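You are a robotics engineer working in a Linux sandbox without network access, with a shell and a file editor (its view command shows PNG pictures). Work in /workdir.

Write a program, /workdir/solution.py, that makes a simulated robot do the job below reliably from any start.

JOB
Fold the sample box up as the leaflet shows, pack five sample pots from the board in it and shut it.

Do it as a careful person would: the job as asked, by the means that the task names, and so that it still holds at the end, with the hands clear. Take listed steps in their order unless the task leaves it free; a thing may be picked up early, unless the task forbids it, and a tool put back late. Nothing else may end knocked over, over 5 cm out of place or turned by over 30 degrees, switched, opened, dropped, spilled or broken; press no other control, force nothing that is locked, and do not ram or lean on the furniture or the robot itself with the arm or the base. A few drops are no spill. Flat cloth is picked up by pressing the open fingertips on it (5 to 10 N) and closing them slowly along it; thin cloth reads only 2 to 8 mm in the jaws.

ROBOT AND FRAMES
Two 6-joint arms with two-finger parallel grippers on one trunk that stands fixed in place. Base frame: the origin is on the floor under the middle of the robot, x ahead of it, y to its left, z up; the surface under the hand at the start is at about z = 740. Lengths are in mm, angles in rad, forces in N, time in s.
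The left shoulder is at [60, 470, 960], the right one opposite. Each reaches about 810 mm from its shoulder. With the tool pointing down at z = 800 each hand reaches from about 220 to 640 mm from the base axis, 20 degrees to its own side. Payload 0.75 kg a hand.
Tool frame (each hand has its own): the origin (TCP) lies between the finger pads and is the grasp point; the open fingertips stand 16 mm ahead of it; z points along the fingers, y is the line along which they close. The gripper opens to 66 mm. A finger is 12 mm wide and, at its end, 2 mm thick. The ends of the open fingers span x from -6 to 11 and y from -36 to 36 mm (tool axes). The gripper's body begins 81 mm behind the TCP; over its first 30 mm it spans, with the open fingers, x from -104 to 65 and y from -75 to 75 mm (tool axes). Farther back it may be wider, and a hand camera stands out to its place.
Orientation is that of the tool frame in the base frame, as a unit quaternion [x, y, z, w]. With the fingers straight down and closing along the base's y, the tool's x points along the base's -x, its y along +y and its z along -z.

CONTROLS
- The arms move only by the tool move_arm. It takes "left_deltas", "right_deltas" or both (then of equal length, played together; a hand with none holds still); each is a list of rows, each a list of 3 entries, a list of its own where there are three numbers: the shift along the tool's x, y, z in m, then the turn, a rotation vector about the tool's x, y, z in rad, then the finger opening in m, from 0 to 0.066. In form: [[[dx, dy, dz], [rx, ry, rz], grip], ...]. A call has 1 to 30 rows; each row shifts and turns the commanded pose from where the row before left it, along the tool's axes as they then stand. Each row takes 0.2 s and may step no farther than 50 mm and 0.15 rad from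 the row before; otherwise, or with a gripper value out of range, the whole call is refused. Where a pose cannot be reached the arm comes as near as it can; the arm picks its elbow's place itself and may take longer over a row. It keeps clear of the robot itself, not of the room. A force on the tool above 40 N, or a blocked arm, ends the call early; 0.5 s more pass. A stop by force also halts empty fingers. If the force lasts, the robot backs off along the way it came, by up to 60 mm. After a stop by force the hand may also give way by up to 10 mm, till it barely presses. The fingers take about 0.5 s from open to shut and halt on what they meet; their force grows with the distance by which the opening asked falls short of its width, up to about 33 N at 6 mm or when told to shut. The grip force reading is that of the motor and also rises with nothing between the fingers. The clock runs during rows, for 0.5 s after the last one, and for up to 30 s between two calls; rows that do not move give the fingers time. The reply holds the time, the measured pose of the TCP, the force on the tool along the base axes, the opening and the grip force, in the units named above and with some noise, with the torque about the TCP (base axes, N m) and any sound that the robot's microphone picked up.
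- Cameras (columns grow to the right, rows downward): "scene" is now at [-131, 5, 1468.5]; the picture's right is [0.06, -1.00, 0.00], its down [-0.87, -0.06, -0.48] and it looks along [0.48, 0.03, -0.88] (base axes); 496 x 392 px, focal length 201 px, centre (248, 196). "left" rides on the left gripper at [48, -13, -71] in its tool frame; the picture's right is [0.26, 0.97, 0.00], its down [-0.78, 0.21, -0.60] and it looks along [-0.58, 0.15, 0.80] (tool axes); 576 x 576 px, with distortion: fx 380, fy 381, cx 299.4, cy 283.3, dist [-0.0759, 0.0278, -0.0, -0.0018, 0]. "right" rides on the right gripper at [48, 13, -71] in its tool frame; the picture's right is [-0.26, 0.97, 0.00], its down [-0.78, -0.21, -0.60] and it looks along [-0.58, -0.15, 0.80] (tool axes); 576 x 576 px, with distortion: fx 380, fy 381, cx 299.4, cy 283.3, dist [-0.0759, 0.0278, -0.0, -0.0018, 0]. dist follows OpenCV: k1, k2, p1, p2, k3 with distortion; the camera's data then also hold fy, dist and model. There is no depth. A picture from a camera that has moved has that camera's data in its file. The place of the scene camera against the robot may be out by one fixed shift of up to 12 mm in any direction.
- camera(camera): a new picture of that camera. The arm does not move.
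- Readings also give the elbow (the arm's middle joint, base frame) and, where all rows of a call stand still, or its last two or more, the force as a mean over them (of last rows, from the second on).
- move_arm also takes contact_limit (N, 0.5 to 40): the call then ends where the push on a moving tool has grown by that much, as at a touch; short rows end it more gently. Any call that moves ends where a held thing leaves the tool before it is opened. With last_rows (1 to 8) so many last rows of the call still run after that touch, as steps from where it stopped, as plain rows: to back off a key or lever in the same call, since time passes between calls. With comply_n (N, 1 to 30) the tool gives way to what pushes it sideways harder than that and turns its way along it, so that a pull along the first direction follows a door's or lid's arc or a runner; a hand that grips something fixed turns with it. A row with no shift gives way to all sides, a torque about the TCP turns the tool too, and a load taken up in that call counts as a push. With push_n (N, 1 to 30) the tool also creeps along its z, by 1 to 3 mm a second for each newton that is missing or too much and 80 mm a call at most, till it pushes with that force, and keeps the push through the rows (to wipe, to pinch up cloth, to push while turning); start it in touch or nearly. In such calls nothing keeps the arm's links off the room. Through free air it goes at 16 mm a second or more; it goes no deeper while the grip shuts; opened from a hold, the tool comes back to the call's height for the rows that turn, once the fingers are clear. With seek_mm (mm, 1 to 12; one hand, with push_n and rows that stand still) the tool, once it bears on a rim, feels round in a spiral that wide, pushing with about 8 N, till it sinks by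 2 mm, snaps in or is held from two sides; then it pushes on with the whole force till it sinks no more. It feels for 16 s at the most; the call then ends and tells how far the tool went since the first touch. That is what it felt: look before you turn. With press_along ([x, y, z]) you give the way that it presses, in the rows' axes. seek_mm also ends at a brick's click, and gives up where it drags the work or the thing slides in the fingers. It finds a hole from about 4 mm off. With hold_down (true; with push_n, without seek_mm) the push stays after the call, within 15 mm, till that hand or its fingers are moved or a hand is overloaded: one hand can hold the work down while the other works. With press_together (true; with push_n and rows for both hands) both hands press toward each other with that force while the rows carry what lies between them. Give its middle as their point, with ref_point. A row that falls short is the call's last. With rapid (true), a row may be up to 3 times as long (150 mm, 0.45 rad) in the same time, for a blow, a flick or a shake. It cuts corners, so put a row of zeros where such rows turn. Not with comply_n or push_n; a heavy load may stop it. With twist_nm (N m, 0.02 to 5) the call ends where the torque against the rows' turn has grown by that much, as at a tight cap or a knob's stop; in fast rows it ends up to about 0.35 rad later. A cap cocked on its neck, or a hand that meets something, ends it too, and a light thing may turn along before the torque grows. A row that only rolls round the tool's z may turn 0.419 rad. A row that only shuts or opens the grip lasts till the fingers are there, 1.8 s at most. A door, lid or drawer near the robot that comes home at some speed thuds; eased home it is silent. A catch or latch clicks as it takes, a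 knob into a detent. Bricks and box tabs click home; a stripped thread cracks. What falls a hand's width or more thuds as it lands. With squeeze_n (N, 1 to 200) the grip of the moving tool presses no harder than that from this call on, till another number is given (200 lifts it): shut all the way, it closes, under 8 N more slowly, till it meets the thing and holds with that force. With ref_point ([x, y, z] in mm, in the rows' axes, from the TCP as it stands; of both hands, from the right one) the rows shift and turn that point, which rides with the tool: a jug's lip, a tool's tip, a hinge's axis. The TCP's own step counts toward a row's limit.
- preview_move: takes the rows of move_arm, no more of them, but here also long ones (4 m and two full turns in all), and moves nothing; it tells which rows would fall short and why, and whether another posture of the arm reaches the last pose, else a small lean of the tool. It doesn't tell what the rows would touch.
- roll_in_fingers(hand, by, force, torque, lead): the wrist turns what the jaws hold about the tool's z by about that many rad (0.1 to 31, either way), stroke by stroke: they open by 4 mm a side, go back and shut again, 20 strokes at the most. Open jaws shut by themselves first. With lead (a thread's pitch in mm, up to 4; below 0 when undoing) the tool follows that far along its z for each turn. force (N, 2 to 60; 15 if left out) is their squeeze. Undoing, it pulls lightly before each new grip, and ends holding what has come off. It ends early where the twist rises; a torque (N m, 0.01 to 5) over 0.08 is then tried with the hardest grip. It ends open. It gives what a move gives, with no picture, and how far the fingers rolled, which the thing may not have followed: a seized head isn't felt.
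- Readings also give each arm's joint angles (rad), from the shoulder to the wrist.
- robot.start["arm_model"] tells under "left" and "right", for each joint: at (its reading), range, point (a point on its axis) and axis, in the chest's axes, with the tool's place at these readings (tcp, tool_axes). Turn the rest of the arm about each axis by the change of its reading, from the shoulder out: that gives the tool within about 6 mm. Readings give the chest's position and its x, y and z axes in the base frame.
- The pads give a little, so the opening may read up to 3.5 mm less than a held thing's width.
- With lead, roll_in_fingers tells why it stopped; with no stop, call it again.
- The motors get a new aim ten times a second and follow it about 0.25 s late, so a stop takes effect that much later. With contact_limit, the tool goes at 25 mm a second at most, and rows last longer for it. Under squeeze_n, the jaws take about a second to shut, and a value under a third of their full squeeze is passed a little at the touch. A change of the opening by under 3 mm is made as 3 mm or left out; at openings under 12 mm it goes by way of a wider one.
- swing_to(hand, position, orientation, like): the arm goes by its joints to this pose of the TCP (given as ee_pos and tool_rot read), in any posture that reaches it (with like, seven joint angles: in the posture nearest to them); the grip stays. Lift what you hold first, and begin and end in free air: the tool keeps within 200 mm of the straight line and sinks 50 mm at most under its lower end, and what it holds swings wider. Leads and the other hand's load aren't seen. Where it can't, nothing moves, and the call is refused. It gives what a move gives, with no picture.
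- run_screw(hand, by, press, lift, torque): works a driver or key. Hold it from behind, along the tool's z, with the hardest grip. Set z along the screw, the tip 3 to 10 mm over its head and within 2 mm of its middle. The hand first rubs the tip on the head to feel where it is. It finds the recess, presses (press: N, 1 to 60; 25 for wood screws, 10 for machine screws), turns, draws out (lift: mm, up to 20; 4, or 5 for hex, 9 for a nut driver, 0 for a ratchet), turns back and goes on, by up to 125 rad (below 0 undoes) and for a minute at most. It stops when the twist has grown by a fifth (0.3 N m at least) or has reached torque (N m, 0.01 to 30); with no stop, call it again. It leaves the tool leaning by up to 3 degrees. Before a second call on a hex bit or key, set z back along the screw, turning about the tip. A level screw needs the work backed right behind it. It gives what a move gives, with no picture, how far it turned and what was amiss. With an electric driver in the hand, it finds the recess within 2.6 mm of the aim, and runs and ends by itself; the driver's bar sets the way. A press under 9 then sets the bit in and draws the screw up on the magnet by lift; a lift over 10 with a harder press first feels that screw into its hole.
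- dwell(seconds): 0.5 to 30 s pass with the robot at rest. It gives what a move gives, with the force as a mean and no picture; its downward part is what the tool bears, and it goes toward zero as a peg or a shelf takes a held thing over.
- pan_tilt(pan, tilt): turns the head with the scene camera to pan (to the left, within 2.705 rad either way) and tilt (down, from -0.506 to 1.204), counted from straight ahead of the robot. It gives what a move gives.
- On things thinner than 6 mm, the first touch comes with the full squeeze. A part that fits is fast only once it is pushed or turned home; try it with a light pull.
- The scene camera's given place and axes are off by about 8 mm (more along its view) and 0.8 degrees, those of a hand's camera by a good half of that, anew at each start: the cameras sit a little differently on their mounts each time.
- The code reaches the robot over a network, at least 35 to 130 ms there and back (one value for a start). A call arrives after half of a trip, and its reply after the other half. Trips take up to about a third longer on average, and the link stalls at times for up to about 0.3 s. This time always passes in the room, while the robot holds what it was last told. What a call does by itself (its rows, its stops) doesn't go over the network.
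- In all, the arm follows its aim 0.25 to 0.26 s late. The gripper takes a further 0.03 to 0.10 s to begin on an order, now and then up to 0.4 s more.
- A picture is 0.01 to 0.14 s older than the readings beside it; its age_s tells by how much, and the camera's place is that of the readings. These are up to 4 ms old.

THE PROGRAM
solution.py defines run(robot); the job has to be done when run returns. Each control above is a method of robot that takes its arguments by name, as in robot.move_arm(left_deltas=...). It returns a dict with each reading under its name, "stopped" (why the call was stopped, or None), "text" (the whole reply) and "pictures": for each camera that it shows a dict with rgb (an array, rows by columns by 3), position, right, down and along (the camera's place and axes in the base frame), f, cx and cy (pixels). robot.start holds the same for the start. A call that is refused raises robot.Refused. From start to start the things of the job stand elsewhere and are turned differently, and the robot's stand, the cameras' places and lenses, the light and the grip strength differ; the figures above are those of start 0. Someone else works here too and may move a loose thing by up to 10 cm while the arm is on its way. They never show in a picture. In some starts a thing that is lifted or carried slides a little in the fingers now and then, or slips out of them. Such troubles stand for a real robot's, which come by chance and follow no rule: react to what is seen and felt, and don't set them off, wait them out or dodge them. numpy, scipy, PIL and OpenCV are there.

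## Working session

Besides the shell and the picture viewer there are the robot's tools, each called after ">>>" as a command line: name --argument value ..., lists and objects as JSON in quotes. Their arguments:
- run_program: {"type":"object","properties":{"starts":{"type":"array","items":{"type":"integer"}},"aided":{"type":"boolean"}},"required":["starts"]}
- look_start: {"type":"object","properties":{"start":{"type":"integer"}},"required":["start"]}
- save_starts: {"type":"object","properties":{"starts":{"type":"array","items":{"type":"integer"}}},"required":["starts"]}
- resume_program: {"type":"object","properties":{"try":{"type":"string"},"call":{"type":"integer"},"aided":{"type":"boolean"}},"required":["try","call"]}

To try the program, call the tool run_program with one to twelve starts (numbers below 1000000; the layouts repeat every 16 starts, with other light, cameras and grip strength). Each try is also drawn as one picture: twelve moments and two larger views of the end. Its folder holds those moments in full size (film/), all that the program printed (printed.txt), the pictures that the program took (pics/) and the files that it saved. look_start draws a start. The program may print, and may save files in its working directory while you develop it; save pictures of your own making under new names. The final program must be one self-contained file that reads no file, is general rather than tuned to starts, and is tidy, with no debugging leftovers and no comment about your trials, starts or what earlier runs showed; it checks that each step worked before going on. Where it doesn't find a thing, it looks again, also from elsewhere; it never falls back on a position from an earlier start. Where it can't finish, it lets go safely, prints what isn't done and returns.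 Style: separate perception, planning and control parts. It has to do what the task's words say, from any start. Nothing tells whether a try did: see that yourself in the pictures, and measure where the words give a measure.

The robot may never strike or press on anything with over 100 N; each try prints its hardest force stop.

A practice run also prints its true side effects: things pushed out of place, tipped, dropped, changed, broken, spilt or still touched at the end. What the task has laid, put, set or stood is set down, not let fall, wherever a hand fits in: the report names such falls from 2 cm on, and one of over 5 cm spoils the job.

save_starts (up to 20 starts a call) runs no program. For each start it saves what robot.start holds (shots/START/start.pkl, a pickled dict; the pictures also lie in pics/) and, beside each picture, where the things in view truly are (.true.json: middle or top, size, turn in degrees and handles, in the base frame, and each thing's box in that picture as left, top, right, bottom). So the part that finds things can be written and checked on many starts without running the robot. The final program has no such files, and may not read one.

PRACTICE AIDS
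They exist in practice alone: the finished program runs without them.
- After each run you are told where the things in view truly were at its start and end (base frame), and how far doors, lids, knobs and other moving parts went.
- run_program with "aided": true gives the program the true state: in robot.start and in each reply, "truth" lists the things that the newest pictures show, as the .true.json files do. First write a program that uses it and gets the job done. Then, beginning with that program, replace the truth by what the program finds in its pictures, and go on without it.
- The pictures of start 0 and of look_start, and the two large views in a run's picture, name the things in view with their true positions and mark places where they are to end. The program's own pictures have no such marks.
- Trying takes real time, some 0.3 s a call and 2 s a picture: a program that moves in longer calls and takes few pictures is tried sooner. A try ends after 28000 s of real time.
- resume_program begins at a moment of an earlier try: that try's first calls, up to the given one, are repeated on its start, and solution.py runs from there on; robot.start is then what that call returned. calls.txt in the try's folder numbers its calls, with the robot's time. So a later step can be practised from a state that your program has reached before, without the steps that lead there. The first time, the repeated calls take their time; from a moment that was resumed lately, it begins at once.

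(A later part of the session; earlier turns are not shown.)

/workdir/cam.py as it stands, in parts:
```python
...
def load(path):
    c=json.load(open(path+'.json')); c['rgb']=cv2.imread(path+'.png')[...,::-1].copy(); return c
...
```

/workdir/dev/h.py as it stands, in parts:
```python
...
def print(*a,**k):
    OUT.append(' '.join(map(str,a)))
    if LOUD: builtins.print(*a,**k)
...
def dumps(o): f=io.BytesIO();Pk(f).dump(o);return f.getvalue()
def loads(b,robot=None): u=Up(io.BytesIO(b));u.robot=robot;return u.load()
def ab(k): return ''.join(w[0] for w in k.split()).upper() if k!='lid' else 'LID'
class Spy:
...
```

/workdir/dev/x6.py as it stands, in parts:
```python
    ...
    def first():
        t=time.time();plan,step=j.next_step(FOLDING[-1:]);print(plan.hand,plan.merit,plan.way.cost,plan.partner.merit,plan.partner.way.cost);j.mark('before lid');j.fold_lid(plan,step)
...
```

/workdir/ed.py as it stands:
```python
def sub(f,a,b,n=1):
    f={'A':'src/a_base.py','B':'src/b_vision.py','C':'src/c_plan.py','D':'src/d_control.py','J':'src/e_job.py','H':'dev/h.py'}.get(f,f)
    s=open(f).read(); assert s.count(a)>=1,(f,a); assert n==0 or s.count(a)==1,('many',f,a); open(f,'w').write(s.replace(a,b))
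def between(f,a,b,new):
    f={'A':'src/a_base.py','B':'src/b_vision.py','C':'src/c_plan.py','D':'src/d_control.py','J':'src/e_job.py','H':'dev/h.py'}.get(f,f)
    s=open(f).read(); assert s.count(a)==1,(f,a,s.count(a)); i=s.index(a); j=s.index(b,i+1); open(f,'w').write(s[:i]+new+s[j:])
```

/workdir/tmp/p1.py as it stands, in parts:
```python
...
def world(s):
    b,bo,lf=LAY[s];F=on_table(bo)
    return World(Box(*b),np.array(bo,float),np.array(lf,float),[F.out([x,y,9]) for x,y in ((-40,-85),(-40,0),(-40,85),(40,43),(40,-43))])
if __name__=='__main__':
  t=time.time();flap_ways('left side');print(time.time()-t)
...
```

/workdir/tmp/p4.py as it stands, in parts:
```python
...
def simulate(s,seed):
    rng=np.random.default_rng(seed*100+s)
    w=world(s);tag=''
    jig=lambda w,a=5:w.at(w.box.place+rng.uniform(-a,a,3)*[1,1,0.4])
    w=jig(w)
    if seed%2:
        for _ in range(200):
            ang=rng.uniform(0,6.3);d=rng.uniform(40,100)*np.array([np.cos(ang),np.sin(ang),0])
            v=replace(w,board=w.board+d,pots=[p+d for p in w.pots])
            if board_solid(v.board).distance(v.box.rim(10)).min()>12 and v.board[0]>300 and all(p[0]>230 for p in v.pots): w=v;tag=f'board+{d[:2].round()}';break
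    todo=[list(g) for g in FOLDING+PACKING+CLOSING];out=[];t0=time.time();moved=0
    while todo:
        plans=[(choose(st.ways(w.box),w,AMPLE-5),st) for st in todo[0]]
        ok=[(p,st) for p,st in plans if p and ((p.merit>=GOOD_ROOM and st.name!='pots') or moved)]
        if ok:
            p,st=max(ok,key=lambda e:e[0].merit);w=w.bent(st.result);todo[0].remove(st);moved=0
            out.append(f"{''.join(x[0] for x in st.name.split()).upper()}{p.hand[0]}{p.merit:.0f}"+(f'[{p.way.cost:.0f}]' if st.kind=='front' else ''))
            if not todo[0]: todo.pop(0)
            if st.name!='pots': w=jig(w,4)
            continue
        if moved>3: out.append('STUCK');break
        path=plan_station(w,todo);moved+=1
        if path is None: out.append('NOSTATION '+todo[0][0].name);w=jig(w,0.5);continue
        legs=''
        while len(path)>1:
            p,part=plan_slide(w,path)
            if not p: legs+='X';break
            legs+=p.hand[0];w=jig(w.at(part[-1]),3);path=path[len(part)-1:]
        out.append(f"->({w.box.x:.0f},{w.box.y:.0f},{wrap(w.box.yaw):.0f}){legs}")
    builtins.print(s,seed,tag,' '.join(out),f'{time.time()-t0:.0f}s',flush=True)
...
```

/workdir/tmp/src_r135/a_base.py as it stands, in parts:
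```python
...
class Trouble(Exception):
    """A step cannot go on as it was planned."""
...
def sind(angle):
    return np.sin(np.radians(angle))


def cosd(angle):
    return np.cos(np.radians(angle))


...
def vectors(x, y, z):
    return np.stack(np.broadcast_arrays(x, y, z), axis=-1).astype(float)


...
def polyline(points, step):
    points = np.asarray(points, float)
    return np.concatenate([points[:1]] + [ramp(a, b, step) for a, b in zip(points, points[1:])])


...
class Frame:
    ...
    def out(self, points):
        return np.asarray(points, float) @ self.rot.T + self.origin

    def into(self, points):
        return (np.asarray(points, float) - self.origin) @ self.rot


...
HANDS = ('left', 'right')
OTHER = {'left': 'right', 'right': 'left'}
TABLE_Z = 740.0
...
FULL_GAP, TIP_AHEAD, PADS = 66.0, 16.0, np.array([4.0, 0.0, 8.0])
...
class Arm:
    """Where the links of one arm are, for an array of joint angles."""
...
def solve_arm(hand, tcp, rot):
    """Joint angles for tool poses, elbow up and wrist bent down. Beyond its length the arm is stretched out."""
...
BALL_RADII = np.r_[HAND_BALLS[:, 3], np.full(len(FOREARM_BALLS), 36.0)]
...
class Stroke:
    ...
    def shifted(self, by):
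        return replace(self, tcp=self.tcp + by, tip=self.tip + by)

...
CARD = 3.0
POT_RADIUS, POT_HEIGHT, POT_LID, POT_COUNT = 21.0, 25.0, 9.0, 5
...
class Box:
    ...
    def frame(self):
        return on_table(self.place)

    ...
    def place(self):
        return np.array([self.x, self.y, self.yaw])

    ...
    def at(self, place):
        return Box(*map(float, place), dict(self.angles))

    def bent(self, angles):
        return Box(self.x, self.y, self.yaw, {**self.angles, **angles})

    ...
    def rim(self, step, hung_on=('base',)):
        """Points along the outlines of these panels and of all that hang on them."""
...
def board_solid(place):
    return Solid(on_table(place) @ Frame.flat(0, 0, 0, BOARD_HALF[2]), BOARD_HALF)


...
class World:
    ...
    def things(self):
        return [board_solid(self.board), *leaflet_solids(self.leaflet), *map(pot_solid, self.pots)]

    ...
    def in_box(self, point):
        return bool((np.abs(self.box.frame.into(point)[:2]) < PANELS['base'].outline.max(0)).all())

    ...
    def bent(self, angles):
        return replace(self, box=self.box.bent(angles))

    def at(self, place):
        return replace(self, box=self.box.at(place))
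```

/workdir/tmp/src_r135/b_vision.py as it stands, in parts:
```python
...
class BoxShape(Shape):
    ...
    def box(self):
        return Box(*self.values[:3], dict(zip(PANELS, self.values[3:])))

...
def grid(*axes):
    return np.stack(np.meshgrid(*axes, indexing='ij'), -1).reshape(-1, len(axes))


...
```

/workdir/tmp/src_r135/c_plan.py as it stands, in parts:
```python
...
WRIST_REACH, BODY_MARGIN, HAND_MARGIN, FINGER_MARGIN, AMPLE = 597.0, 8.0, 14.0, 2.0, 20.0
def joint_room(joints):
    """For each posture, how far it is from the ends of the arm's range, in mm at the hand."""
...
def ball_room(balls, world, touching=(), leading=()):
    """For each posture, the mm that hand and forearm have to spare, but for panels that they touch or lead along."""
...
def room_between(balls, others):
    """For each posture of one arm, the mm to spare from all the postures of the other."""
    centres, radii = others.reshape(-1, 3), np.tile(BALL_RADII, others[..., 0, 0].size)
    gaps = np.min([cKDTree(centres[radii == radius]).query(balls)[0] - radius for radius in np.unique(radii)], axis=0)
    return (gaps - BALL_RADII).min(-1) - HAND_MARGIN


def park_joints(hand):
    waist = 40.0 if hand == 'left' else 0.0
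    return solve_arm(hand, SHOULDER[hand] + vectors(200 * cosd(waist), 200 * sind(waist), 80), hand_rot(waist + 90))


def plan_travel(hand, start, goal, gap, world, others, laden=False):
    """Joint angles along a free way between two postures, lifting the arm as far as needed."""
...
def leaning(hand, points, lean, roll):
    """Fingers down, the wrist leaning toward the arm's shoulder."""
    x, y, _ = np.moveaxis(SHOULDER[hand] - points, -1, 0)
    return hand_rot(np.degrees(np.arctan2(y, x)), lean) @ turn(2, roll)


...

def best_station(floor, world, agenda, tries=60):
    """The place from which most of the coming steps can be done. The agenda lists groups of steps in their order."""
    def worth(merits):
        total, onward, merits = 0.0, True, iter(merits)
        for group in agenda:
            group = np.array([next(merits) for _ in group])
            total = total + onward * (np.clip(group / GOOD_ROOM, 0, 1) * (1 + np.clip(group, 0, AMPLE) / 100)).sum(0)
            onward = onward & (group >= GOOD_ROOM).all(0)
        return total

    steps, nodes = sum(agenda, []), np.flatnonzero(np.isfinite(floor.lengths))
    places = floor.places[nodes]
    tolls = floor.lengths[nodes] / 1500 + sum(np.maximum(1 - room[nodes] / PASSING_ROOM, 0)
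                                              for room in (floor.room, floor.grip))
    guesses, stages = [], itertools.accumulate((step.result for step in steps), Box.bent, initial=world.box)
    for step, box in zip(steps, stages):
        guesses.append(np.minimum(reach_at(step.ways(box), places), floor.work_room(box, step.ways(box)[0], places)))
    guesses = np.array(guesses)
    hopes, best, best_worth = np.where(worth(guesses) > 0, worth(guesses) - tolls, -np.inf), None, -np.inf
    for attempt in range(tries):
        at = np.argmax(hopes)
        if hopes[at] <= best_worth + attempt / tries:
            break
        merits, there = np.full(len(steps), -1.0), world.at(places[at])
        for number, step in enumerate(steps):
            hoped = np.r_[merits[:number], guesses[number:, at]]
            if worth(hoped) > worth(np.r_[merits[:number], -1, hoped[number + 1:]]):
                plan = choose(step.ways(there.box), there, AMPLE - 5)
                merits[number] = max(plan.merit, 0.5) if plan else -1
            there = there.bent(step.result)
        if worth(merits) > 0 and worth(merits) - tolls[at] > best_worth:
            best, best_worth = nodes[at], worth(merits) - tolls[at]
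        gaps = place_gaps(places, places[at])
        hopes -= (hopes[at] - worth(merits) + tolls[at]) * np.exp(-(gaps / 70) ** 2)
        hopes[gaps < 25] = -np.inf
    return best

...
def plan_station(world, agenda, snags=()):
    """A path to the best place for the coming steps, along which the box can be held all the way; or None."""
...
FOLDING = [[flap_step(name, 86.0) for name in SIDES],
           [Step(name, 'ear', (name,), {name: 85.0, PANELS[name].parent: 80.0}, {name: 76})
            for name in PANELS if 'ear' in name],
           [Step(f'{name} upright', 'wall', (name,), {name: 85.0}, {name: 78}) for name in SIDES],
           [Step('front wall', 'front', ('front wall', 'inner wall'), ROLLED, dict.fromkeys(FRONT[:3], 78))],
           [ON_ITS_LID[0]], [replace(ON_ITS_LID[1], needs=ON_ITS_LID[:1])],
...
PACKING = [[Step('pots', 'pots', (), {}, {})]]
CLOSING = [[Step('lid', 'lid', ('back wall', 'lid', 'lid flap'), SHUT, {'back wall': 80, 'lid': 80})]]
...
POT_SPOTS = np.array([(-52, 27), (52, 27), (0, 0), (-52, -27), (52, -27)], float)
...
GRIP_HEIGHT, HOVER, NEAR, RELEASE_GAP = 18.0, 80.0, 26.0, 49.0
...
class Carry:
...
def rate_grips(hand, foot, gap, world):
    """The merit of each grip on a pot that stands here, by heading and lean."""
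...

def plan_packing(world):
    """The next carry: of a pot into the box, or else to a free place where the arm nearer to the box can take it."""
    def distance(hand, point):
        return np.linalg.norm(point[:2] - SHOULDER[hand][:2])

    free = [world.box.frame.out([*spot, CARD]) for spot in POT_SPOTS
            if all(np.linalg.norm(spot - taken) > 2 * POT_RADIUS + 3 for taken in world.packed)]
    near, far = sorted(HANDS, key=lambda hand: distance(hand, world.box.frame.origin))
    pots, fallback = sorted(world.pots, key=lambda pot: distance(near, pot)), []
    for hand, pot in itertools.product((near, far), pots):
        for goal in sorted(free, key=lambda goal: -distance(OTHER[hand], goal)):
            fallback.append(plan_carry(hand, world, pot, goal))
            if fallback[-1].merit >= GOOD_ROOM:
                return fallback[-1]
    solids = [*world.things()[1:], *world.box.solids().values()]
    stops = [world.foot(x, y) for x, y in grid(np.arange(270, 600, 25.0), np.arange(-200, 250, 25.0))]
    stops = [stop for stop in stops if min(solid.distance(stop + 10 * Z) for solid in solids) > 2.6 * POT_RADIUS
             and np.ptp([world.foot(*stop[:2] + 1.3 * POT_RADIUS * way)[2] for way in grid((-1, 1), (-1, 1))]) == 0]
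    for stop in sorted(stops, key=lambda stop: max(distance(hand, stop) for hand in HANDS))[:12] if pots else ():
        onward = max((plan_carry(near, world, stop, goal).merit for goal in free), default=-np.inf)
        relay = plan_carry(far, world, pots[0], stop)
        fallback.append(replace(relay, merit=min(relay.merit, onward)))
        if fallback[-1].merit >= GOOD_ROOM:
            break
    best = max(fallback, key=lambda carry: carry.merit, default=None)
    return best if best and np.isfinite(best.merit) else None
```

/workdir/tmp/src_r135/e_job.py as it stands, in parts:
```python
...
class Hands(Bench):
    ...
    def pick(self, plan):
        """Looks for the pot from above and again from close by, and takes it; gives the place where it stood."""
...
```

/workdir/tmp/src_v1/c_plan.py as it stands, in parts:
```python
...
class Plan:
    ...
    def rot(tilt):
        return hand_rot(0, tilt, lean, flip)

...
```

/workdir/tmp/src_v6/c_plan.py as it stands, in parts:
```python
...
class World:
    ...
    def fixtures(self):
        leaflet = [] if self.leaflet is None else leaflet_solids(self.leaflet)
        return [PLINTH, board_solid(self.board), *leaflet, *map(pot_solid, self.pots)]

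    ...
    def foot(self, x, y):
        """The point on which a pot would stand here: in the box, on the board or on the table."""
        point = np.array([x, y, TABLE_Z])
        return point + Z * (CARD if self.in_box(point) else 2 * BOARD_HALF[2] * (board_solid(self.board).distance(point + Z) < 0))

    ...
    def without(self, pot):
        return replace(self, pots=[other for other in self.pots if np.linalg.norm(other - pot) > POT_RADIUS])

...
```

```bash
cd /workdir; cat > tmp/e.py <<'E'
import sys; sys.path.insert(0,'tmp')
from ed import *
between('C','def plan_travel(','def leaning(','''def plan_travel(hand, start, goal, gap, world, others, laden=False):
    """Joint angles along a free way between two postures, lifting the arm as far as needed.

    Near its ends the way may be as narrow as they are. A way that widens between them is sought first."""
    def spare(joints):
        arm = Arm(hand, joints)
        balls, pads = arm.balls(gap), arm.tcp + arm.rot @ PADS
        rooms = [ball_room(balls, world), room_between(balls, others)]
        if laden:
            solids = [*world.fixtures(), *world.box.solids().values()]
            rooms += [np.min([pads[:, 2] - TABLE_Z, *(solid.distance(pads) for solid in solids)], 0) - 1.5 * POT_RADIUS]
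        return np.min(rooms, axis=0)

    def surplus(postures):
        joints = polyline(postures, 0.06)
        needed = at_ends - slack + widening * cdist(Arm(hand, joints).tcp, Arm(hand, ends).tcp)
        return (spare(joints) - np.minimum(needed.min(-1), ample)).min()

    def way_out(joints):
        options = joints + grid((-0.2, 0, 0.2), (0, -0.15, -0.3), (-0.3, 0, 0.3), [0], [0], [0])
        options = options[joint_room(options) >= min(joint_room(joints), 0)]
        return max(options, key=lambda option: (min(surplus([joints, option]), 0), spare(option[None])[0]))

    def lifting(first, last):
        lifts = sorted(itertools.product((0, 0.12, 0.25, 0.4, 0.6), repeat=2), key=sum)
        drawn_in = [np.r_[end[0], park_joints(hand)[1:3], end[3:]] for end in (first, last)]
        for middle, (one, other) in itertools.product(([], drawn_in), lifts):
            yield [first, first - one * np.eye(6)[1], *middle, last - other * np.eye(6)[1], last]

    def routes():
        yield from lifting(start, goal)
        for route in lifting(way_out(start), way_out(goal)):
            yield [start, *route, goal]

    ends = np.array([start, goal])
    at_ends = spare(ends)
    for ample, slack, widening in ((30, 1, 0.3), (6, 1, 0.1), (6, 1, 0), (0, 3, 0)):
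        for route in routes():
            if surplus(route) >= 0:
                return polyline(route, 0.17)[1:]
    raise Trouble(f'there is no free way for the {hand} arm')


''')
E
cat tmp/ed.py 2>/dev/null || cat ed.py; python -c "exec(open('tmp/e.py').read())"; sed -n 44,95p src/c_plan.py
cat > tmp/q.py <<'E'
exec(open('tmp/p1.py').read().split("LAY=")[0])
M=pickle.load(open('runs/135_start148/marks.pkl','rb'))
for k in ('before pots',"pot''''''","before pots'''''''"):
    t,n,b=M[k];st,T=loads(b,None)
    w=st['world'];sp=Spy.__new__(Spy);sp.truth=T;tb=sp.box()
    print(np.round(w.packed),w.pots,w.box.place)
    p=plan_packing(w)
    if p is None:
        for spot in POT_SPOTS:
            g=w.box.frame.out([*spot,CARD]);print(spot,[rate_grips(h,g,RELEASE_GAP,w).max().round() for h in HANDS],[np.linalg.norm(spot-t).round() for t in w.packed])
        print([rate_grips(h,w.pots[0],FULL_GAP,w.without(w.pots[0])).max().round() for h in HANDS])
        continue
    print(k,p.hand,p.start,p.goal,p.merit)
    w=w.without(p.start)
    a=p.pick.shifted(p.start+HOVER*Z);b=p.place.shifted(p.goal+HOVER*Z)
    j0,j1=(solve_arm(p.hand,s.tcp[0],s.rot[0]) for s in (a,b))
    oth=Arm('right',park_joints('right')).balls(66)[None]
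    t=time.time();r=plan_travel(p.hand,j0,j1,39,w,oth,True);r=np.r_[j0[None],r];print(time.time()-t)
    arm=Arm(p.hand,r);balls=arm.balls(39)
    sol=tb.solids()
    for i in range(0,len(r),2):
        pad=arm.tcp[i]+arm.rot[i]@PADS
        d={n:(s.distance(balls[i])-BALL_RADII).min() for n,s in sol.items()};n=min(d,key=d.get)
        e={n:s.distance(pad) for n,s in sol.items()};m=min(e,key=e.get)
        print(i,(r[i]*57.3).round(),tb.frame.into(pad).round(),'lean',np.degrees(np.arccos(-arm.rot[i][2,2])).round(),ab(n),d[n].round(),ab(m),e[m].round())
E
python tmp/q.py
```

```text
def sub(f,a,b,n=1):
    f={'A':'src/a_base.py','B':'src/b_vision.py','C':'src/c_plan.py','D':'src/d_control.py','J':'src/e_job.py','H':'dev/h.py'}.get(f,f)
    s=open(f).read(); assert s.count(a)>=1,(f,a); assert n==0 or s.count(a)==1,('many',f,a); open(f,'w').write(s.replace(a,b))
def between(f,a,b,new):
    f={'A':'src/a_base.py','B':'src/b_vision.py','C':'src/c_plan.py','D':'src/d_control.py','J':'src/e_job.py','H':'dev/h.py'}.get(f,f)
    s=open(f).read(); assert s.count(a)==1,(f,a,s.count(a)); i=s.index(a); j=s.index(b,i+1); open(f,'w').write(s[:i]+new+s[j:])

def plan_travel(hand, start, goal, gap, world, others, laden=False):
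    """Joint angles along a free way between two postures, lifting the arm as far as needed.

    Near its ends the way may be as narrow as they are. A way that widens between them is sought first."""
    def spare(joints):
        arm = Arm(hand, joints)
        balls, pads = arm.balls(gap), arm.tcp + arm.rot @ PADS
        rooms = [ball_room(balls, world), room_between(balls, others)]
        if laden:
            solids = [*world.fixtures(), *world.box.solids().values()]
            rooms += [np.min([pads[:, 2] - TABLE_Z, *(solid.distance(pads) for solid in solids)], 0) - 1.5 * POT_RADIUS]
        return np.min(rooms, axis=0)

    def surplus(postures):
        joints = polyline(postures, 0.06)
        needed = at_ends - slack + widening * cdist(Arm(hand, joints).tcp, Arm(hand, ends).tcp)
        return (spare(joints) - np.minimum(needed.min(-1), ample)).min()

    def way_out(joints):
        options = joints + grid((-0.2, 0, 0.2), (0, -0.15, -0.3), (-0.3, 0, 0.3), [0], [0], [0])
        options = options[joint_room(options) >= min(joint_room(joints), 0)]
        return max(options, key=lambda option: (min(surplus([joints, option]), 0), spare(option[None])[0]))

    def lifting(first, last):
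        lifts = sorted(itertools.product((0, 0.12, 0.25, 0.4, 0.6), repeat=2), key=sum)
        drawn_in = [np.r_[end[0], park_joints(hand)[1:3], end[3:]] for end in (first, last)]
        for middle, (one, other) in itertools.product(([], drawn_in), lifts):
            yield [first, first - one * np.eye(6)[1], *middle, last - other * np.eye(6)[1], last]

    def routes():
        yield from lifting(start, goal)
        for route in lifting(way_out(start), way_out(goal)):
            yield [start, *route, goal]

    ends = np.array([start, goal])
    at_ends = spare(ends)
    for ample, slack, widening in ((30, 1, 0.3), (6, 1, 0.1), (6, 1, 0), (0, 3, 0)):
        for route in routes():
            if surplus(route) >= 0:
                return polyline(route, 0.17)[1:]
    raise Trouble(f'there is no free way for the {hand} arm')


def leaning(hand, points, lean, roll):
    """Fingers down, the wrist leaning toward the arm's shoulder."""
    x, y, _ = np.moveaxis(SHOULDER[hand] - points, -1, 0)
    return hand_rot(np.degrees(np.arctan2(y, x)), lean) @ turn(2, roll)


def plan_view(hand, seat, points, distance, world, others, near, taken=()):
    """A posture in which the hand's camera sees most of these points, from another side than in the views taken."""
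[] [array([ 308.5, -323.1,  749. ]), array([ 269.6, -240.6,  749. ]), array([ 319.4, -171.9,  749. ]), array([ 357.9, -254.4,  749. ]), array([ 409.8, -185.4,  749. ])] [337.1 192.1 168.1]
before pots left [ 319.4 -171.9  749. ] [393.5 207.8 743. ] -4.178466828675716
0.14343500137329102
0 [-70.  56.  47.   8.  44. 166.] [-64. 355. 107.] lean 34.0 LF 3.0 LF 131.0
2 [-70.  41.  47.   8.  44. 166.] [-67. 361. 282.] lean 48.0 LF 118.0 LF 194.0
4 [-67.  37.  54.  12.  47. 151.] [-83. 313. 264.] lean 43.0 LF 114.0 LF 148.0
6 [-65.  33.  62.  16.  50. 136.] [-93. 262. 248.] lean 38.0 LF 87.0 LF 105.0
8 [-63.  29.  70.  21.  53. 121.] [-99. 207. 234.] lean 34.0 LF 74.0 LF 82.0
10 [-61.  25.  78.  25.  55. 105.] [-99. 151. 223.] lean 31.0 LF 78.0 LLW 92.0
12 [-59.  21.  85.  29.  58.  90.] [-94.  94. 215.] lean 31.0 LLW 103.0 LLW 118.0
14 [-57.  17.  93.  34.  61.  75.] [-84.  36. 209.] lean 32.0 LF 120.0 LLW 148.0
16 [-54.  13. 101.  38.  64.  60.] [-70. -20. 206.] lean 34.0 LF 133.0 LS 158.0
18 [-54.  28. 101.  38.  64.  60.] [-57. -31. 101.] lean 34.0 WT 46.0 WT 60.0
[[ -1.   0.]
 [-51. -31.]
 [-50.  27.]] [array([ 308.5, -323. ,  749. ]), array([269.5,   0.6, 740. ])] [283.9 479.2 177.7]
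pot'''''' left [269.5   0.6 740. ] [230.9 454.3 743. ] 13.106752984423977
0.17774271965026855
0 [-58.  50.  56. -20.  88. -54.] [-14. 476.  98.] lean 24.0 LF 172.0 LF 258.0
2 [-54.  44.  62. -19.  86. -51.] [-41. 449. 121.] lean 22.0 LF 163.0 LF 230.0
4 [-46.  33.  73. -17.  83. -45.] [-83. 385. 162.] lean 19.0 LF 119.0 LF 171.0
6 [-38.  22.  84. -15.  80. -39.] [-105.  314.  195.] lean 16.0 LF 87.0 LF 114.0
8 [-30.  11.  95. -14.  76. -33.] [-109.  242.  220.] lean 13.0 LF 54.0 LF 72.0
10 [-22.  -0. 106. -12.  73. -27.] [-96. 172. 235.] lean 11.0 LF 74.0 LF 84.0
12 [-14. -11. 117. -10.  70. -22.] [-69. 111. 240.] lean 10.0 LF 105.0 LLW 122.0
14 [ -6. -22. 128.  -8.  67. -16.] [-32.  61. 234.] lean 11.0 LLW 140.0 LLW 159.0
16 [  2. -34. 139.  -6.  64. -10.] [ 11.  22. 218.] lean 12.0 RLW 163.0 RLW 178.0
18 [  2. -16. 139.  -6.  64. -10.] [ 20.  23. 157.] lean 8.0 RBE 109.0 RBE 121.0
20 [  2.   1. 139.  -6.  64. -10.] [ 48.  25. 101.] lean 24.0 RBE 52.0 RBE 71.0
[[ 53. -21.]
 [  7.  35.]
 [-44.  51.]
 [-51.   1.]] [array([ 308.5, -323. ,  749. ])] [353.6 190.2 166.5]
[-52.  27.] [np.float64(5.0), np.float64(-inf)] [np.float64(115.0), np.float64(59.0), np.float64(25.0), np.float64(26.0)]
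[52. 27.] [np.float64(9.0), np.float64(-inf)] [np.float64(48.0), np.float64(46.0), np.float64(99.0), np.float64(106.0)]
[0. 0.] [np.float64(-inf), np.float64(-inf)] [np.float64(57.0), np.float64(35.0), np.float64(68.0), np.float64(51.0)]
[-52. -27.] [np.float64(8.0), np.float64(-inf)] [np.float64(105.0), np.float64(85.0), np.float64(79.0), np.float64(28.0)]
[ 52. -27.] [np.float64(0.0), np.float64(-inf)] [np.float64(6.0), np.float64(76.0), np.float64(124.0), np.float64(107.0)]
[np.float64(-inf), np.float64(20.0)]
```

```bash
cd /workdir; cat > tmp/k1.py <<'E'
exec(open('tmp/p1.py').read().split("if __name__")[0])
import builtins
def station(s,seed):
    rng=np.random.default_rng(seed*100+s)
    w=world(s);tag=''
    if seed%2:
        for _ in range(200):
            ang=rng.uniform(0,6.3);d=rng.uniform(40,100)*np.array([np.cos(ang),np.sin(ang),0])
            v=replace(w,board=w.board+d,pots=[p+d for p in w.pots])
            if board_solid(v.board).distance(v.box.rim(10)).min()>12 and v.board[0]>300 and all(p[0]>230 for p in v.pots): w=v;tag=f'board+{d[:2].round()}';break
    for st in sum(FOLDING,[]): w=w.bent(st.result)
    if seed>1: w=w.at(np.array([380,250,rng.uniform(-180,180)]))
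    path=plan_station(w,PACKING+CLOSING)
    if path is None: builtins.print(s,seed,'NOSTATION');return
    w=w.at(path[-1]+rng.uniform(-4,4,3)*[1,1,.4])
    builtins.print(s,seed,tag,w.box.place.round(),flush=True)
    return w
R={}
for seed in eval(sys.argv[1]):
    for s in range(16):
        w=station(s,seed)
        if w: R[s,seed]=dumps(w)
pickle.dump(R,open(f'tmp/k1_{sys.argv[2]}.pkl','wb'))
E
(python tmp/k1.py "[0,1]" a > tmp/k1a.txt &  python tmp/k1.py "[2,3]" b > tmp/k1b.txt; wait); paste tmp/k1a.txt tmp/k1b.txt
```

```text
0 0  [350. 144. -20.]	0 2  [321. 141.   2.]
1 0  [345. 140.  -4.]	1 2  [320. 190. 172.]
2 0  [ 323.  112. -183.]	2 2  [350.  58.   0.]
3 0  [338. 134.   8.]	3 2  [334. 142.   0.]
4 0  [324. 140.  -2.]	4 2  [322. 146.   2.]
5 0  [318. 148.   2.]	5 2  [363. 133.   1.]
6 0  [325. 156.  -0.]	6 2  [319. 164.  -0.]
7 0  [330. 160. -15.]	7 2  [320. 163. -15.]
8 0  [323. 141.  -4.]	8 2  [321. 203. 179.]
9 0  [317. 140.   2.]	9 2  [321. 146.  -4.]
10 0  [330. 101. -28.]	10 2  [366. 129.   0.]
11 0  [339.  98.   0.]	11 2  [394.  38.   1.]
12 0  [ 319.  193. -183.]	12 2  [318. 145.   2.]
13 0  [322. 145.  -0.]	13 2  [337. 144.  -1.]
14 0  [326. 139.  -2.]	14 2  [319. 141.   0.]
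15 0  [323. 144.  -1.]	15 2  [316. 194. 179.]
0 1 board+[ 39. -65.] [347. 142. -17.]	0 3 board+[-35. -65.] [333. 162. -32.]
1 1 board+[ 58. -20.] [ 332.  167. -184.]	1 3 board+[ 64. -55.] [ 316.  186. -179.]
2 1 board+[ 27. -51.] [ 326.  114. -178.]	2 3 board+[  6. -82.] [320. 188. 179.]
3 1 board+[ 29. -36.] [324. 137.  -2.]	3 3 board+[ 21. -52.] [347. 144.  -0.]
4 1 board+[ 44. -69.] [318. 137.  -4.]	4 3 board+[22. 34.] [331. 158. -34.]
5 1 board+[ 55. -48.] [317. 144.   2.]	5 3 board+[68. 36.] [335. 142.   2.]
6 1 board+[42. -4.] [322. 157.   1.]	6 3 board+[54. 21.] [ 323.  194. -180.]
7 1 board+[-40. -56.] [314. 144.  -1.]	7 3 board+[-53. -60.] [338. 143.   0.]
8 1 board+[ 49. -61.] [321. 136.  -4.]	8 3 board+[-28. -67.] [365. 173. 174.]
9 1 board+[-87. -25.] [316. 141.   2.]	9 3 board+[77. -6.] [ 321.  190. -182.]
10 1 board+[ 65. -29.] [328. 103. -30.]	10 3 board+[-38. -72.] [ 333.  190. -178.]
11 1 board+[  6. -46.] [344. 102.  -1.]	11 3 board+[ 82. -31.] [317. 142.   1.]
12 1 board+[ 13. -39.] [ 318.  189. -176.]	12 3 board+[-59. -19.] [316. 145.   2.]
13 1 board+[44. 21.] [316. 158.  -1.]	13 3 board+[ 13. -63.] [349. 127.   1.]
14 1 board+[ -6. -48.] [322. 142.  -3.]	14 3 board+[ 74. -38.] [366. 127.  -0.]
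15 1 board+[-22. -73.] [321. 144.  -3.]	15 3 board+[ 22. -90.] [322. 149.   1.]
```

```bash
cd /workdir; cat > tmp/k2.py <<'E'
exec(open('tmp/p1.py').read().split("if __name__")[0])
import builtins
R=pickle.load(open(f'tmp/k1_{sys.argv[1]}.pkl','rb'))
for key,b in R.items():
    w=loads(b);w.packed=[];o=[];t=time.time();worst=99;bad=False
    for n in range(12):
        if len(w.packed)>=5: break
        p=plan_packing(w)
        if p is None: o.append('NONE');bad=True;break
        oth=Arm(OTHER[p.hand],park_joints(OTHER[p.hand])).balls(66)[None]
        a=p.pick.shifted(p.start+HOVER*Z);b=p.place.shifted(p.goal+HOVER*Z)
        j0,j1=(solve_arm(p.hand,s.tcp[0],s.rot[0]) for s in (a,b))
        v=w.without(p.start)
        for q0,q1,gap,ww,laden in ((park_joints(p.hand),j0,66,w,False),(j0,j1,39,v,True)):
            try: r=plan_travel(p.hand,q0,q1,gap,ww,oth,laden)
            except Trouble: o.append('NOWAY');bad=True;continue
            r=polyline(np.r_[q0[None],r],0.04);arm=Arm(p.hand,r);balls=arm.balls(gap)
            d=min((s.distance(balls)-BALL_RADII).min() for s in w.box.solids().values())
            if laden: d=min(d,min(s.distance(arm.tcp+arm.rot@PADS).min()-25 for s in w.box.solids().values()))
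            worst=min(worst,d)
        w=v
        if w.in_box(p.goal): w.packed.append(w.box.frame.into(p.goal)[:2])
        else: w.pots.append(p.goal)
        o.append(f"{p.hand[0]}{'' if w.in_box(p.goal) else '>'}{p.merit:.0f}");bad|=p.merit<4
    builtins.print(key,round(w.box.yaw),' '.join(o),f'clear {worst:.0f} {time.time()-t:.0f}s','BAD'*int(bad),flush=True)
E
(python tmp/k2.py a > tmp/k2a.txt &  python tmp/k2.py b > tmp/k2b.txt; wait); cat tmp/k2a.txt tmp/k2b.txt
```

```text
(0, 0) -20 r>19 l16 r>19 l19 r>19 l19 r>15 l15 r>13 l13 clear 38 11s 
(1, 0) -4 l9 r>19 l19 r>19 l19 r>16 l16 r>14 l14 clear 38 7s 
(2, 0) -183 r12 r4 r0 r>-0 l10 r>-0 l5 clear 26 25s BAD
(3, 0) 8 l15 l14 l9 r>18 l18 r>12 l12 clear 38 3s 
(4, 0) -2 r8 r>17 l16 r>17 l17 r>16 l16 r>15 l15 clear 38 9s 
(5, 0) 2 l15 l15 l9 r>15 l15 r>14 l14 clear 38 2s 
(6, 0) 0 l15 l15 l9 r>16 l16 r>15 l15 clear 38 2s 
(7, 0) -15 l16 l11 l12 r>16 l16 r>15 l16 clear 38 2s 
(8, 0) -4 l9 l9 l8 r>16 l16 r>14 l14 clear 38 3s 
(9, 0) 2 l12 l12 r10 r>15 l15 r>12 l12 clear 38 3s 
(10, 0) -28 r9 r13 r>15 l15 r>15 l15 r>15 l15 clear 38 7s 
(11, 0) 0 l12 r12 r>16 l14 r>16 l16 r>15 l15 clear 38 6s 
(12, 0) -183 NONE clear 99 11s BAD
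(13, 0) 0 l15 l12 l12 r>16 l16 r>15 l15 clear 38 3s 
(14, 0) -2 l14 l12 l9 r>16 l16 r>15 l15 clear 38 3s 
(15, 0) -1 r>19 l16 r>19 l17 r>13 l19 r>16 l16 r>15 l15 clear 38 11s 
(0, 1) -17 r>19 l16 r>19 l17 r>19 l19 r>16 l16 r>15 l15 clear 38 11s 
(1, 1) -184 r-5 NONE clear 44 19s BAD
(2, 1) -178 r12 r5 r-1 r-5 NONE clear 35 22s BAD
(3, 1) -2 l12 l11 r9 r>15 l15 r>15 l15 clear 38 3s 
(4, 1) -4 r9 r>18 l16 r>18 l18 r>16 l16 r>10 l10 clear 38 9s 
(5, 1) 2 l12 l9 r>19 l19 r>15 l15 r>12 l12 clear 38 4s 
(6, 1) 1 l12 l12 r>13 l19 r>15 l15 r>15 l15 clear 38 4s 
(7, 1) -1 l15 l9 l9 r>16 l16 r>10 l10 clear 38 2s 
(8, 1) -4 r9 r>18 l16 r>16 l18 r>15 l15 r>13 l13 clear 38 8s 
(9, 1) 2 l15 r9 r>17 l17 r>15 l15 r>11 l11 clear 38 6s 
(10, 1) -30 r9 r14 r>16 l16 r>16 l16 r>16 l16 clear 38 7s 
(11, 1) -1 l10 r12 r>16 l16 r>16 l16 r>15 l15 clear 38 5s 
(12, 1) -176 NONE clear 99 11s BAD
(13, 1) -1 l15 l12 l12 r>16 l16 r>11 l11 clear 38 2s 
(14, 1) -3 l9 l9 r>19 l19 r>16 l16 r>14 l14 clear 38 4s 
(15, 1) -3 r>19 l16 r>19 l17 r>19 l19 r>16 l16 r>14 l14 clear 38 10s 
(0, 2) 2 r8 r>17 l16 r>17 l17 r>15 l15 r>15 l15 clear 38 9s 
(1, 2) 172 l9 NONE clear 27 9s BAD
(2, 2) 0 r11 r17 r8 r11 r>12 l12 clear 38 5s 
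(3, 2) 0 l15 l15 l9 r>16 l16 r>15 l15 clear 38 2s 
(4, 2) 2 r>19 l16 r>18 l17 r>19 l15 r>19 l19 r>15 l15 clear 38 11s 
(5, 2) 1 l15 l16 l9 r>18 l18 r>16 l16 clear 38 2s 
(6, 2) 0 l15 l15 l9 r>16 l16 r>13 l13 clear 38 2s 
(7, 2) -15 l16 l11 l12 r>16 l16 r>15 l16 clear 38 2s 
(8, 2) 179 l9 NONE clear 38 10s BAD
(9, 2) -4 l12 l12 r>19 l19 r>16 l16 r>13 l13 clear 38 4s 
(10, 2) 0 r>19 l16 r>19 l16 r>19 l16 r>19 l19 r>15 l15 clear 38 11s 
(11, 2) 1 l12 r15 r9 r12 r>13 l13 clear 38 3s 
(12, 2) 2 l9 r>19 l17 r>13 l19 r>15 l15 r>13 l13 clear 38 7s 
(13, 2) -1 l15 l12 l12 r>17 l17 r>15 l15 clear 38 2s 
(14, 2) 0 l14 l12 l9 r>16 l16 r>14 l14 clear 37 3s 
(15, 2) 179 NONE clear 99 11s BAD
(0, 3) -32 r>19 l17 r>19 l16 r>19 l19 r>16 l15 r>16 l16 clear 38 12s 
(1, 3) -179 NONE clear 99 12s BAD
(2, 3) 179 NONE clear 99 10s BAD
(3, 3) 0 l12 l9 r>19 l19 r>16 l16 r>15 l15 clear 38 4s 
(4, 3) -34 l9 r>19 l16 r>19 l19 r>16 l14 r>16 l16 clear 38 8s 
(5, 3) 2 l16 l15 l8 r>18 l18 r>16 l16 clear 38 2s 
(6, 3) -180 l12 l-11 NONE clear 37 14s BAD
(7, 3) 0 l15 l9 l9 r>15 l15 r>15 l15 clear 38 2s 
(8, 3) 174 NONE clear 99 11s BAD
(9, 3) -182 NONE clear 99 11s BAD
(10, 3) -178 NONE clear 99 11s BAD
(11, 3) 1 r9 r>17 l16 r>17 l17 r>16 l16 r>12 l12 clear 38 9s 
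(12, 3) 2 l12 r>19 l17 r>16 l19 r>15 l15 r>11 l11 clear 38 7s 
(13, 3) 1 l12 l8 r>19 l16 r>19 l19 r>16 l16 clear 38 4s 
(14, 3) 0 l10 r>19 l16 r>16 l16 r>19 l19 r>15 l15 clear 38 7s 
(15, 3) 1 r>19 l16 r>19 l17 r>16 l19 r>16 l16 r>15 l15 clear 38 10s 
```

```bash
cd /workdir; cat > tmp/e.py <<'E'
import sys; sys.path.insert(0,'tmp')
from ed import *
sub('C','''def best_station(floor, world, agenda, tries=60):''','''def supply_room(world, places):
    """What these places are worth for packing: the open lid should not stand between the box and the board."""
    x, y = (world.board[:2] - places[:, :2]).T
    return np.clip(AMPLE - (y * cosd(places[:, 2]) - x * sind(places[:, 2])) / 8, 1, AMPLE)


def best_station(floor, world, agenda, tries=60):''')
sub('C','''    guesses = np.array(guesses)
''','''    caps = [supply_room(world, places) if step.kind == 'pots' else np.full(len(places), np.inf) for step in steps]
    guesses = np.minimum(guesses, caps)
''')
sub('C','''merits[number] = max(plan.merit, 0.5) if plan else -1''','''merits[number] = np.clip(plan.merit, 0.5, caps[number][at]) if plan else -1''')
between('C','''    solids = [*world.things()[1:], *world.box.solids().values()]
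    stops =''','''        onward = max(''','''    for stop in sorted(free_stops(world), key=lambda stop: max(distance(hand, stop) for hand in HANDS))[:20 * bool(pots)]:
''')
sub('C','''def plan_packing(world):''','''def free_stops(world):
    """Level places between the arms where a pot can be stood for a while, with nothing beside or over it."""
    def level(stop):
        return np.ptp([world.foot(*stop[:2] + 1.3 * POT_RADIUS * way)[2] for way in grid((-1, 1), (-1, 1))]) == 0

    solids, column = [*world.things()[1:], *world.box.solids().values()], vectors(0, 0, [10, 55, 100, 145])
    stops = [world.foot(x, y) for x, y in grid(np.arange(270, 600, 25.0), np.arange(-200, 250, 25.0))]
    return [stop for stop in stops
            if min(solid.distance(stop + column).min() for solid in solids) > 2.6 * POT_RADIUS and level(stop)]


def plan_packing(world):''')
sub('C','''    for stop in sorted(free_stops(world), key=lambda stop: max(distance(hand, stop) for hand in HANDS))[:20 * bool(pots)]:
''','''    stops = sorted(free_stops(world) if pots else (), key=lambda stop: max(distance(hand, stop) for hand in HANDS))
    for stop in stops[:20]:
''')
E
python -c "exec(open('tmp/e.py').read())"; tail -32 src/c_plan.py
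(python tmp/k2.py a | grep -- "BAD\|) -\?1[78]" > tmp/k2a.txt &  python tmp/k2.py b | grep -- "BAD\|) -\?1[78]"  > tmp/k2b.txt; wait); cat tmp/k2a.txt tmp/k2b.txt
```

```text
    def level(stop):
        return np.ptp([world.foot(*stop[:2] + 1.3 * POT_RADIUS * way)[2] for way in grid((-1, 1), (-1, 1))]) == 0

    solids, column = [*world.things()[1:], *world.box.solids().values()], vectors(0, 0, [10, 55, 100, 145])
    stops = [world.foot(x, y) for x, y in grid(np.arange(270, 600, 25.0), np.arange(-200, 250, 25.0))]
    return [stop for stop in stops
            if min(solid.distance(stop + column).min() for solid in solids) > 2.6 * POT_RADIUS and level(stop)]


def plan_packing(world):
    """The next carry: of a pot into the box, or else to a free place where the arm nearer to the box can take it."""
    def distance(hand, point):
        return np.linalg.norm(point[:2] - SHOULDER[hand][:2])

    free = [world.box.frame.out([*spot, CARD]) for spot in POT_SPOTS
            if all(np.linalg.norm(spot - taken) > 2 * POT_RADIUS + 3 for taken in world.packed)]
    near, far = sorted(HANDS, key=lambda hand: distance(hand, world.box.frame.origin))
    pots, fallback = sorted(world.pots, key=lambda pot: distance(near, pot)), []
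    for hand, pot in itertools.product((near, far), pots):
        for goal in sorted(free, key=lambda goal: -distance(OTHER[hand], goal)):
            fallback.append(plan_carry(hand, world, pot, goal))
            if fallback[-1].merit >= GOOD_ROOM:
                return fallback[-1]
    stops = sorted(free_stops(world) if pots else (), key=lambda stop: max(distance(hand, stop) for hand in HANDS))
    for stop in stops[:20]:
        onward = max((plan_carry(near, world, stop, goal).merit for goal in free), default=-np.inf)
        relay = plan_carry(far, world, pots[0], stop)
        fallback.append(replace(relay, merit=min(relay.merit, onward)))
        if fallback[-1].merit >= GOOD_ROOM:
            break
    best = max(fallback, key=lambda carry: carry.merit, default=None)
    return best if best and np.isfinite(best.merit) else None
(2, 0) -183 r12 r>10 l9 r>9 l9 r>7 l7 r>5 l5 clear 23 23s 
(12, 0) -183 r>9 l9 r>9 l9 r>9 l9 r>3 l3 r>-1 l-1 clear 16 33s BAD
(0, 1) -17 r>19 l16 r>19 l17 r>19 l19 r>16 l16 r>15 l15 clear 38 8s 
(1, 1) -184 r>8 l8 r>8 l8 r>8 l8 r>3 l3 r>3 l3 clear 18 71s BAD
(2, 1) -178 r12 r>8 l8 r>8 l8 r>3 l3 r>-2 l-2 clear 23 50s BAD
(12, 1) -176 r>7 l7 r>7 l7 r>7 l7 r>-4 l-4 r>-5 l-5 clear 19 78s BAD
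(1, 2) 172 l9 r>12 l12 r>12 l12 r>7 l7 r>7 l7 clear 14 23s 
(8, 2) 179 l9 r>5 l8 r>9 l9 r>4 l8 r>-1 l-1 clear 18 37s BAD
(15, 2) 179 r>9 l9 r>9 l9 r>9 l9 r>7 l9 r>1 l1 clear 17 25s BAD
(1, 3) -179 r>9 l9 r>8 l8 r>8 l8 r>3 l3 r>-2 l-2 clear 21 63s BAD
(2, 3) 179 r>9 l9 r>9 l9 r>9 l9 r>3 l3 r>-1 l-1 clear 19 36s BAD
(6, 3) -180 l12 l-11 NONE clear 37 17s BAD
(8, 3) 174 r>-9 l-9 r>-9 l-9 r>-9 l-9 NONE clear 20 62s BAD
(9, 3) -182 r>9 l9 r>9 l9 r>9 l9 r>7 l8 r>-1 l-1 clear 20 33s BAD
(10, 3) -178 r>9 l9 r>9 l9 r>9 l9 r>-2 l-2 r>-3 l-3 clear 22 35s BAD
```

```bash
cd /workdir; cat > tmp/e.py <<'E'
import sys; sys.path.insert(0,'tmp')
from ed import *
sub('C','merit=min(relay.merit, onward)))','merit=min(relay.merit, onward) - 2))')
E
python -c "exec(open('tmp/e.py').read())"; (python tmp/k1.py "[0,1]" a > tmp/k1a.txt &  python tmp/k1.py "[2,3]" b > tmp/k1b.txt; wait); paste tmp/k1a.txt tmp/k1b.txt | grep "NOST\|1[78][0-9]\.\]"; (python tmp/k2.py a > tmp/k2a.txt &  python tmp/k2.py b  > tmp/k2b.txt; wait); cat tmp/k2a.txt tmp/k2b.txt | grep BAD; cat tmp/k2?.txt | awk '{print $3}' | sort -n | tr '\n' ' '
```

```text
-34 -32 -30 -28 -20 -17 -15 -15 -4 -4 -4 -4 -4 -4 -3 -3 -3 -3 -3 -3 -2 -2 -2 -2 -1 -1 -1 -1 -1 -1 -1 0 0 0 0 0 0 0 0 0 0 0 0 1 1 1 1 1 1 1 2 2 2 2 2 2 2 2 2 4 8 357 359 359 
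```

```bash
cd /workdir; (timeout 560 python tmp/p4.py "range(16)" "[0]" > tmp/p4a.txt & timeout 560 python tmp/p4.py "range(16)" "[1]" > tmp/p4b.txt; wait); cat tmp/p4a.txt tmp/p4b.txt | sed 's/.*BD/BD/' | cut -c1-150; grep -c . tmp/p4a.txt tmp/p4b.txt; grep "STUCK\|NOSTATION" tmp/p4?.txt | cut -c1-400
```

```text
BDl20 ->(347,153,-32)l Pl20 Ll8 21s
BDl20 ->(415,61,0) Pl17 Ll10 21s
BDl20 ->(337,59,4) Pl20 Ll13 24s
BDl20 ->(307,155,2)l Pl20 Ll11 17s
BDl20 ->(323,140,2)l Pl20 Ll15 23s
BDl17 ->(372,121,3)l Pl20 Ll12 18s
BDl20 ->(314,143,4)l Pl20 Ll14 17s
BDl20 ->(330,144,0)l Pl20 Ll12 16s
BDl17 ->(380,113,2)l Pl20 Ll10 19s
BDl13 ->(342,143,1)l Pl20 Ll13 19s
BDl14 ->(332,159,-33)l Pl20 Ll9 18s
BDl20 ->(367,73,1) Pl20 Ll10 21s
BDl20 ->(331,143,-0) Pl20 Ll15 17s
BDl18 ->(326,141,0)l Pl20 ->(326,141,0) Ll7 23s
BDl14 ->(313,159,1)l Pl20 Ll14 16s
BDl20 ->(413,100,2)l Pl20 ->(325,103,2)l Ll14 21s
BDl20 ->(390,110,2) Pl20 Ll12 29s
BDl16 ->(332,160,-30)l Pl20 Ll10 29s
BDl20 ->(325,78,-2) Pl20 Ll15 36s
BDl20 ->(320,153,1)l Pl20 Ll15 17s
BDl15 ->(431,75,4)l Pl17 Ll9 17s
BDl20 ->(314,95,1) Pl20 Ll10 25s
BDl20 ->(318,162,-1)l Pl20 Ll12 23s
BDl20 ->(348,146,-31)l Pl20 Ll8 14s
BDl20 ->(337,131,-1) Pl20 Ll14 20s
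BDl20 ->(397,106,1) Pl20 Ll12 24s
BDl10 ->(327,153,-33) Pl20 Ll9 20s
BDl20 ->(357,120,2) Pl20 Ll13 23s
BDl20 ->(327,141,2) Pl20 Ll11 16s
13 1 board+[70.  1.] ->(346,274,-97)l RSl11 LSl9 RBEl20 ->(513,232,-84)l RFEl20 LFEl20 LBEl18 RSUl13 ->(360,199,-82)l LSUl20 NOSTATION front wall NOST
BDl20 ->(385,21,-1) Pl17 Ll12 21s
BDl20 ->(330,135,0) Pl20 Ll15 24s
tmp/p4a.txt:16
tmp/p4b.txt:16
tmp/p4b.txt:13 1 board+[70.  1.] ->(346,274,-97)l RSl11 LSl9 RBEl20 ->(513,232,-84)l RFEl20 LFEl20 LBEl18 RSUl13 ->(360,199,-82)l LSUl20 NOSTATION front wall NOSTATION front wall NOSTATION front wall NOSTATION front wall STUCK 16s
```

```bash
cd /workdir; cp -r src tmp/src_r136pre; for s in 147 150 153 158 149 154 156 159 173 171 160; do echo "--- $s"; grep -h "TROUBLE\|STOP\|SHORT\|BOARD" runs/135_start$s/out.txt | grep -v "left the tool" | cut -c1-150; grep -h "^   tuck\|^   held\|^   press" runs/135_start$s/out.txt | cut -c1-110; tail -1 runs/135_start$s/out.txt | cut -c1-120; done
```

```text
--- 147
   tuck [4.5 5.  0.7] | 307,156,1 BW:88 LID:82 LF:104
   held [-4.4  5.4  9.4] | 307,156,1 BW:90 LID:83 LF:98
   press [-0.6 -0.1  4.2] | 307,155,1 LID:91 LF:89
== lid call 609 t 1507 306,153,1 
--- 150
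   TROUBLE the right front ear may not have stayed | 426,325,-78 
   tuck [ 4.5  6.8 -1.2] | 312,160,4 BW:88 LID:83 LF:94
   held [-4.2  6.3  8.3] | 312,159,3 LID:85
   press [-0.4 -0.1  3.6] | 312,158,3 LID:91 LF:89
== lid call 637 t 1537 312,157,3 
--- 153
   TROUBLE a pot has moved | 337,147,-2 
   tuck [ 4.5  7.2 -1. ] | 342,144,-2 BW:88 LID:81 LF:104
   held [-6.5  6.2 10.1] | 342,144,-2 BW:90 LF:101
   press [0.8 2.4 1.7] | 343,143,-2 LID:89 LF:91
== lid call 654 t 1552 342,141,-2 
--- 158
   TROUBLE a pot has moved | 377,119,-2 
   tuck [5.8 7.5 0.7] | 386,119,-1 BW:86 LID:83 LF:92
   held [-4.7  3.7  6.5] | 386,118,-1 LID:86
   press [1.4 0.8 3.1] | 386,118,-1 LID:92 LF:87
== lid call 671 t 1584 386,116,-1 
--- 149
   TROUBLE the left back ear may not have stayed | 425,150,-128 
   tuck [ 6.3  7.8 -0.8] | 372,130,1 BW:87 LID:84 LF:92
   held [-3.8  3.3  6.8] | 372,129,0 
   press [-1.9 -0.9  3.4] | 372,128,0 LID:92 LF:88
== lid call 650 t 1540 372,127,0 
--- 154
   TROUBLE the inner wall has not come down | 344,176,149 
   STOP 353 move_arm stopped in row 9 (left hand): the force on the tool passed its limit at 41 N (the readings
   TROUBLE the left hand was stopped: stopped in row 9 (left hand): the force on the tool passed its limit at 41 N (the readings are from after the st
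   tuck [ 5.7  6.1 -0.7] | 338,144,-1 BW:88 LID:82 LF:100
   held [-3.5  4.8  8.3] | 338,144,-1 BW:90
   press [0.9 0.3 2.5] | 338,143,-1 LID:89 LF:91
== lid call 822 t 1930 338,141,-1 
--- 156
   TROUBLE the left back ear may not have stayed | 474,294,-137 
   TROUBLE the box is not where it was | 321,106,-1 
   tuck [2.5 1.5 1.3] | 323,106,0 BW:86 LID:82 LF:92
   held [-4.   3.6  6.4] | 323,106,0 LID:87
   press [-0.1  1.4  3.1] | 323,106,0 LID:92 LF:88
== lid call 679 t 1592 322,103,0 
--- 159
   TROUBLE the left back ear may not have stayed | 430,309,51 
   TROUBLE a pot has moved | 401,111,0 
   tuck [ 6.   6.5 -1.7] | 407,109,1 BW:87 LID:84 LF:92
   held [-5.   4.5  7.1] | 407,109,1 LID:85
   press [1.  0.8 2.4] | 407,108,1 LID:91 LF:88
== lid call 727 t 1741 407,106,1 
--- 173
   TROUBLE the box is not where it was | 330,152,-1 
   tuck [ 4.2  6.  -0.5] | 335,150,-1 BW:88 LID:83 LF:94
   held [-4.   4.5  8.2] | 335,150,-1 LID:85
   press [-1.1 -0.8  3.6] | 335,150,-1 LID:93 LF:87
== lid call 684 t 1628 334,147,-1 
--- 171
   TROUBLE the right front ear may not have stayed | 436,123,-139 
   TROUBLE a pose is beyond the reach of the left arm | 380,187,-146 WT:4 IW:9
   TROUBLE a pose is beyond the reach of the left arm | 382,184,-146 WT:5 IW:20
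   tuck [1.8 0.1 4. ] | 373,80,2 BW:86 LID:83 LF:92
   held [-3.8  5.7  8. ] | 373,79,2 BW:89
   press [-0.3 -0.2  2. ] | 372,76,1 LID:92 LF:88
== lid call 761 t 1864 372,76,1 
--- 160
   tuck [ 0.4  6.1 -0.8] | 335,151,-35 BW:88 LID:82 LF:102
   held [1.  1.6 3.4] | 335,151,-35 LID:85 LF:95
   press [-0.7  1.   3.2] | 335,150,-35 LID:92 LF:87
== lid call 677 t 1605 333,148,-35 
```

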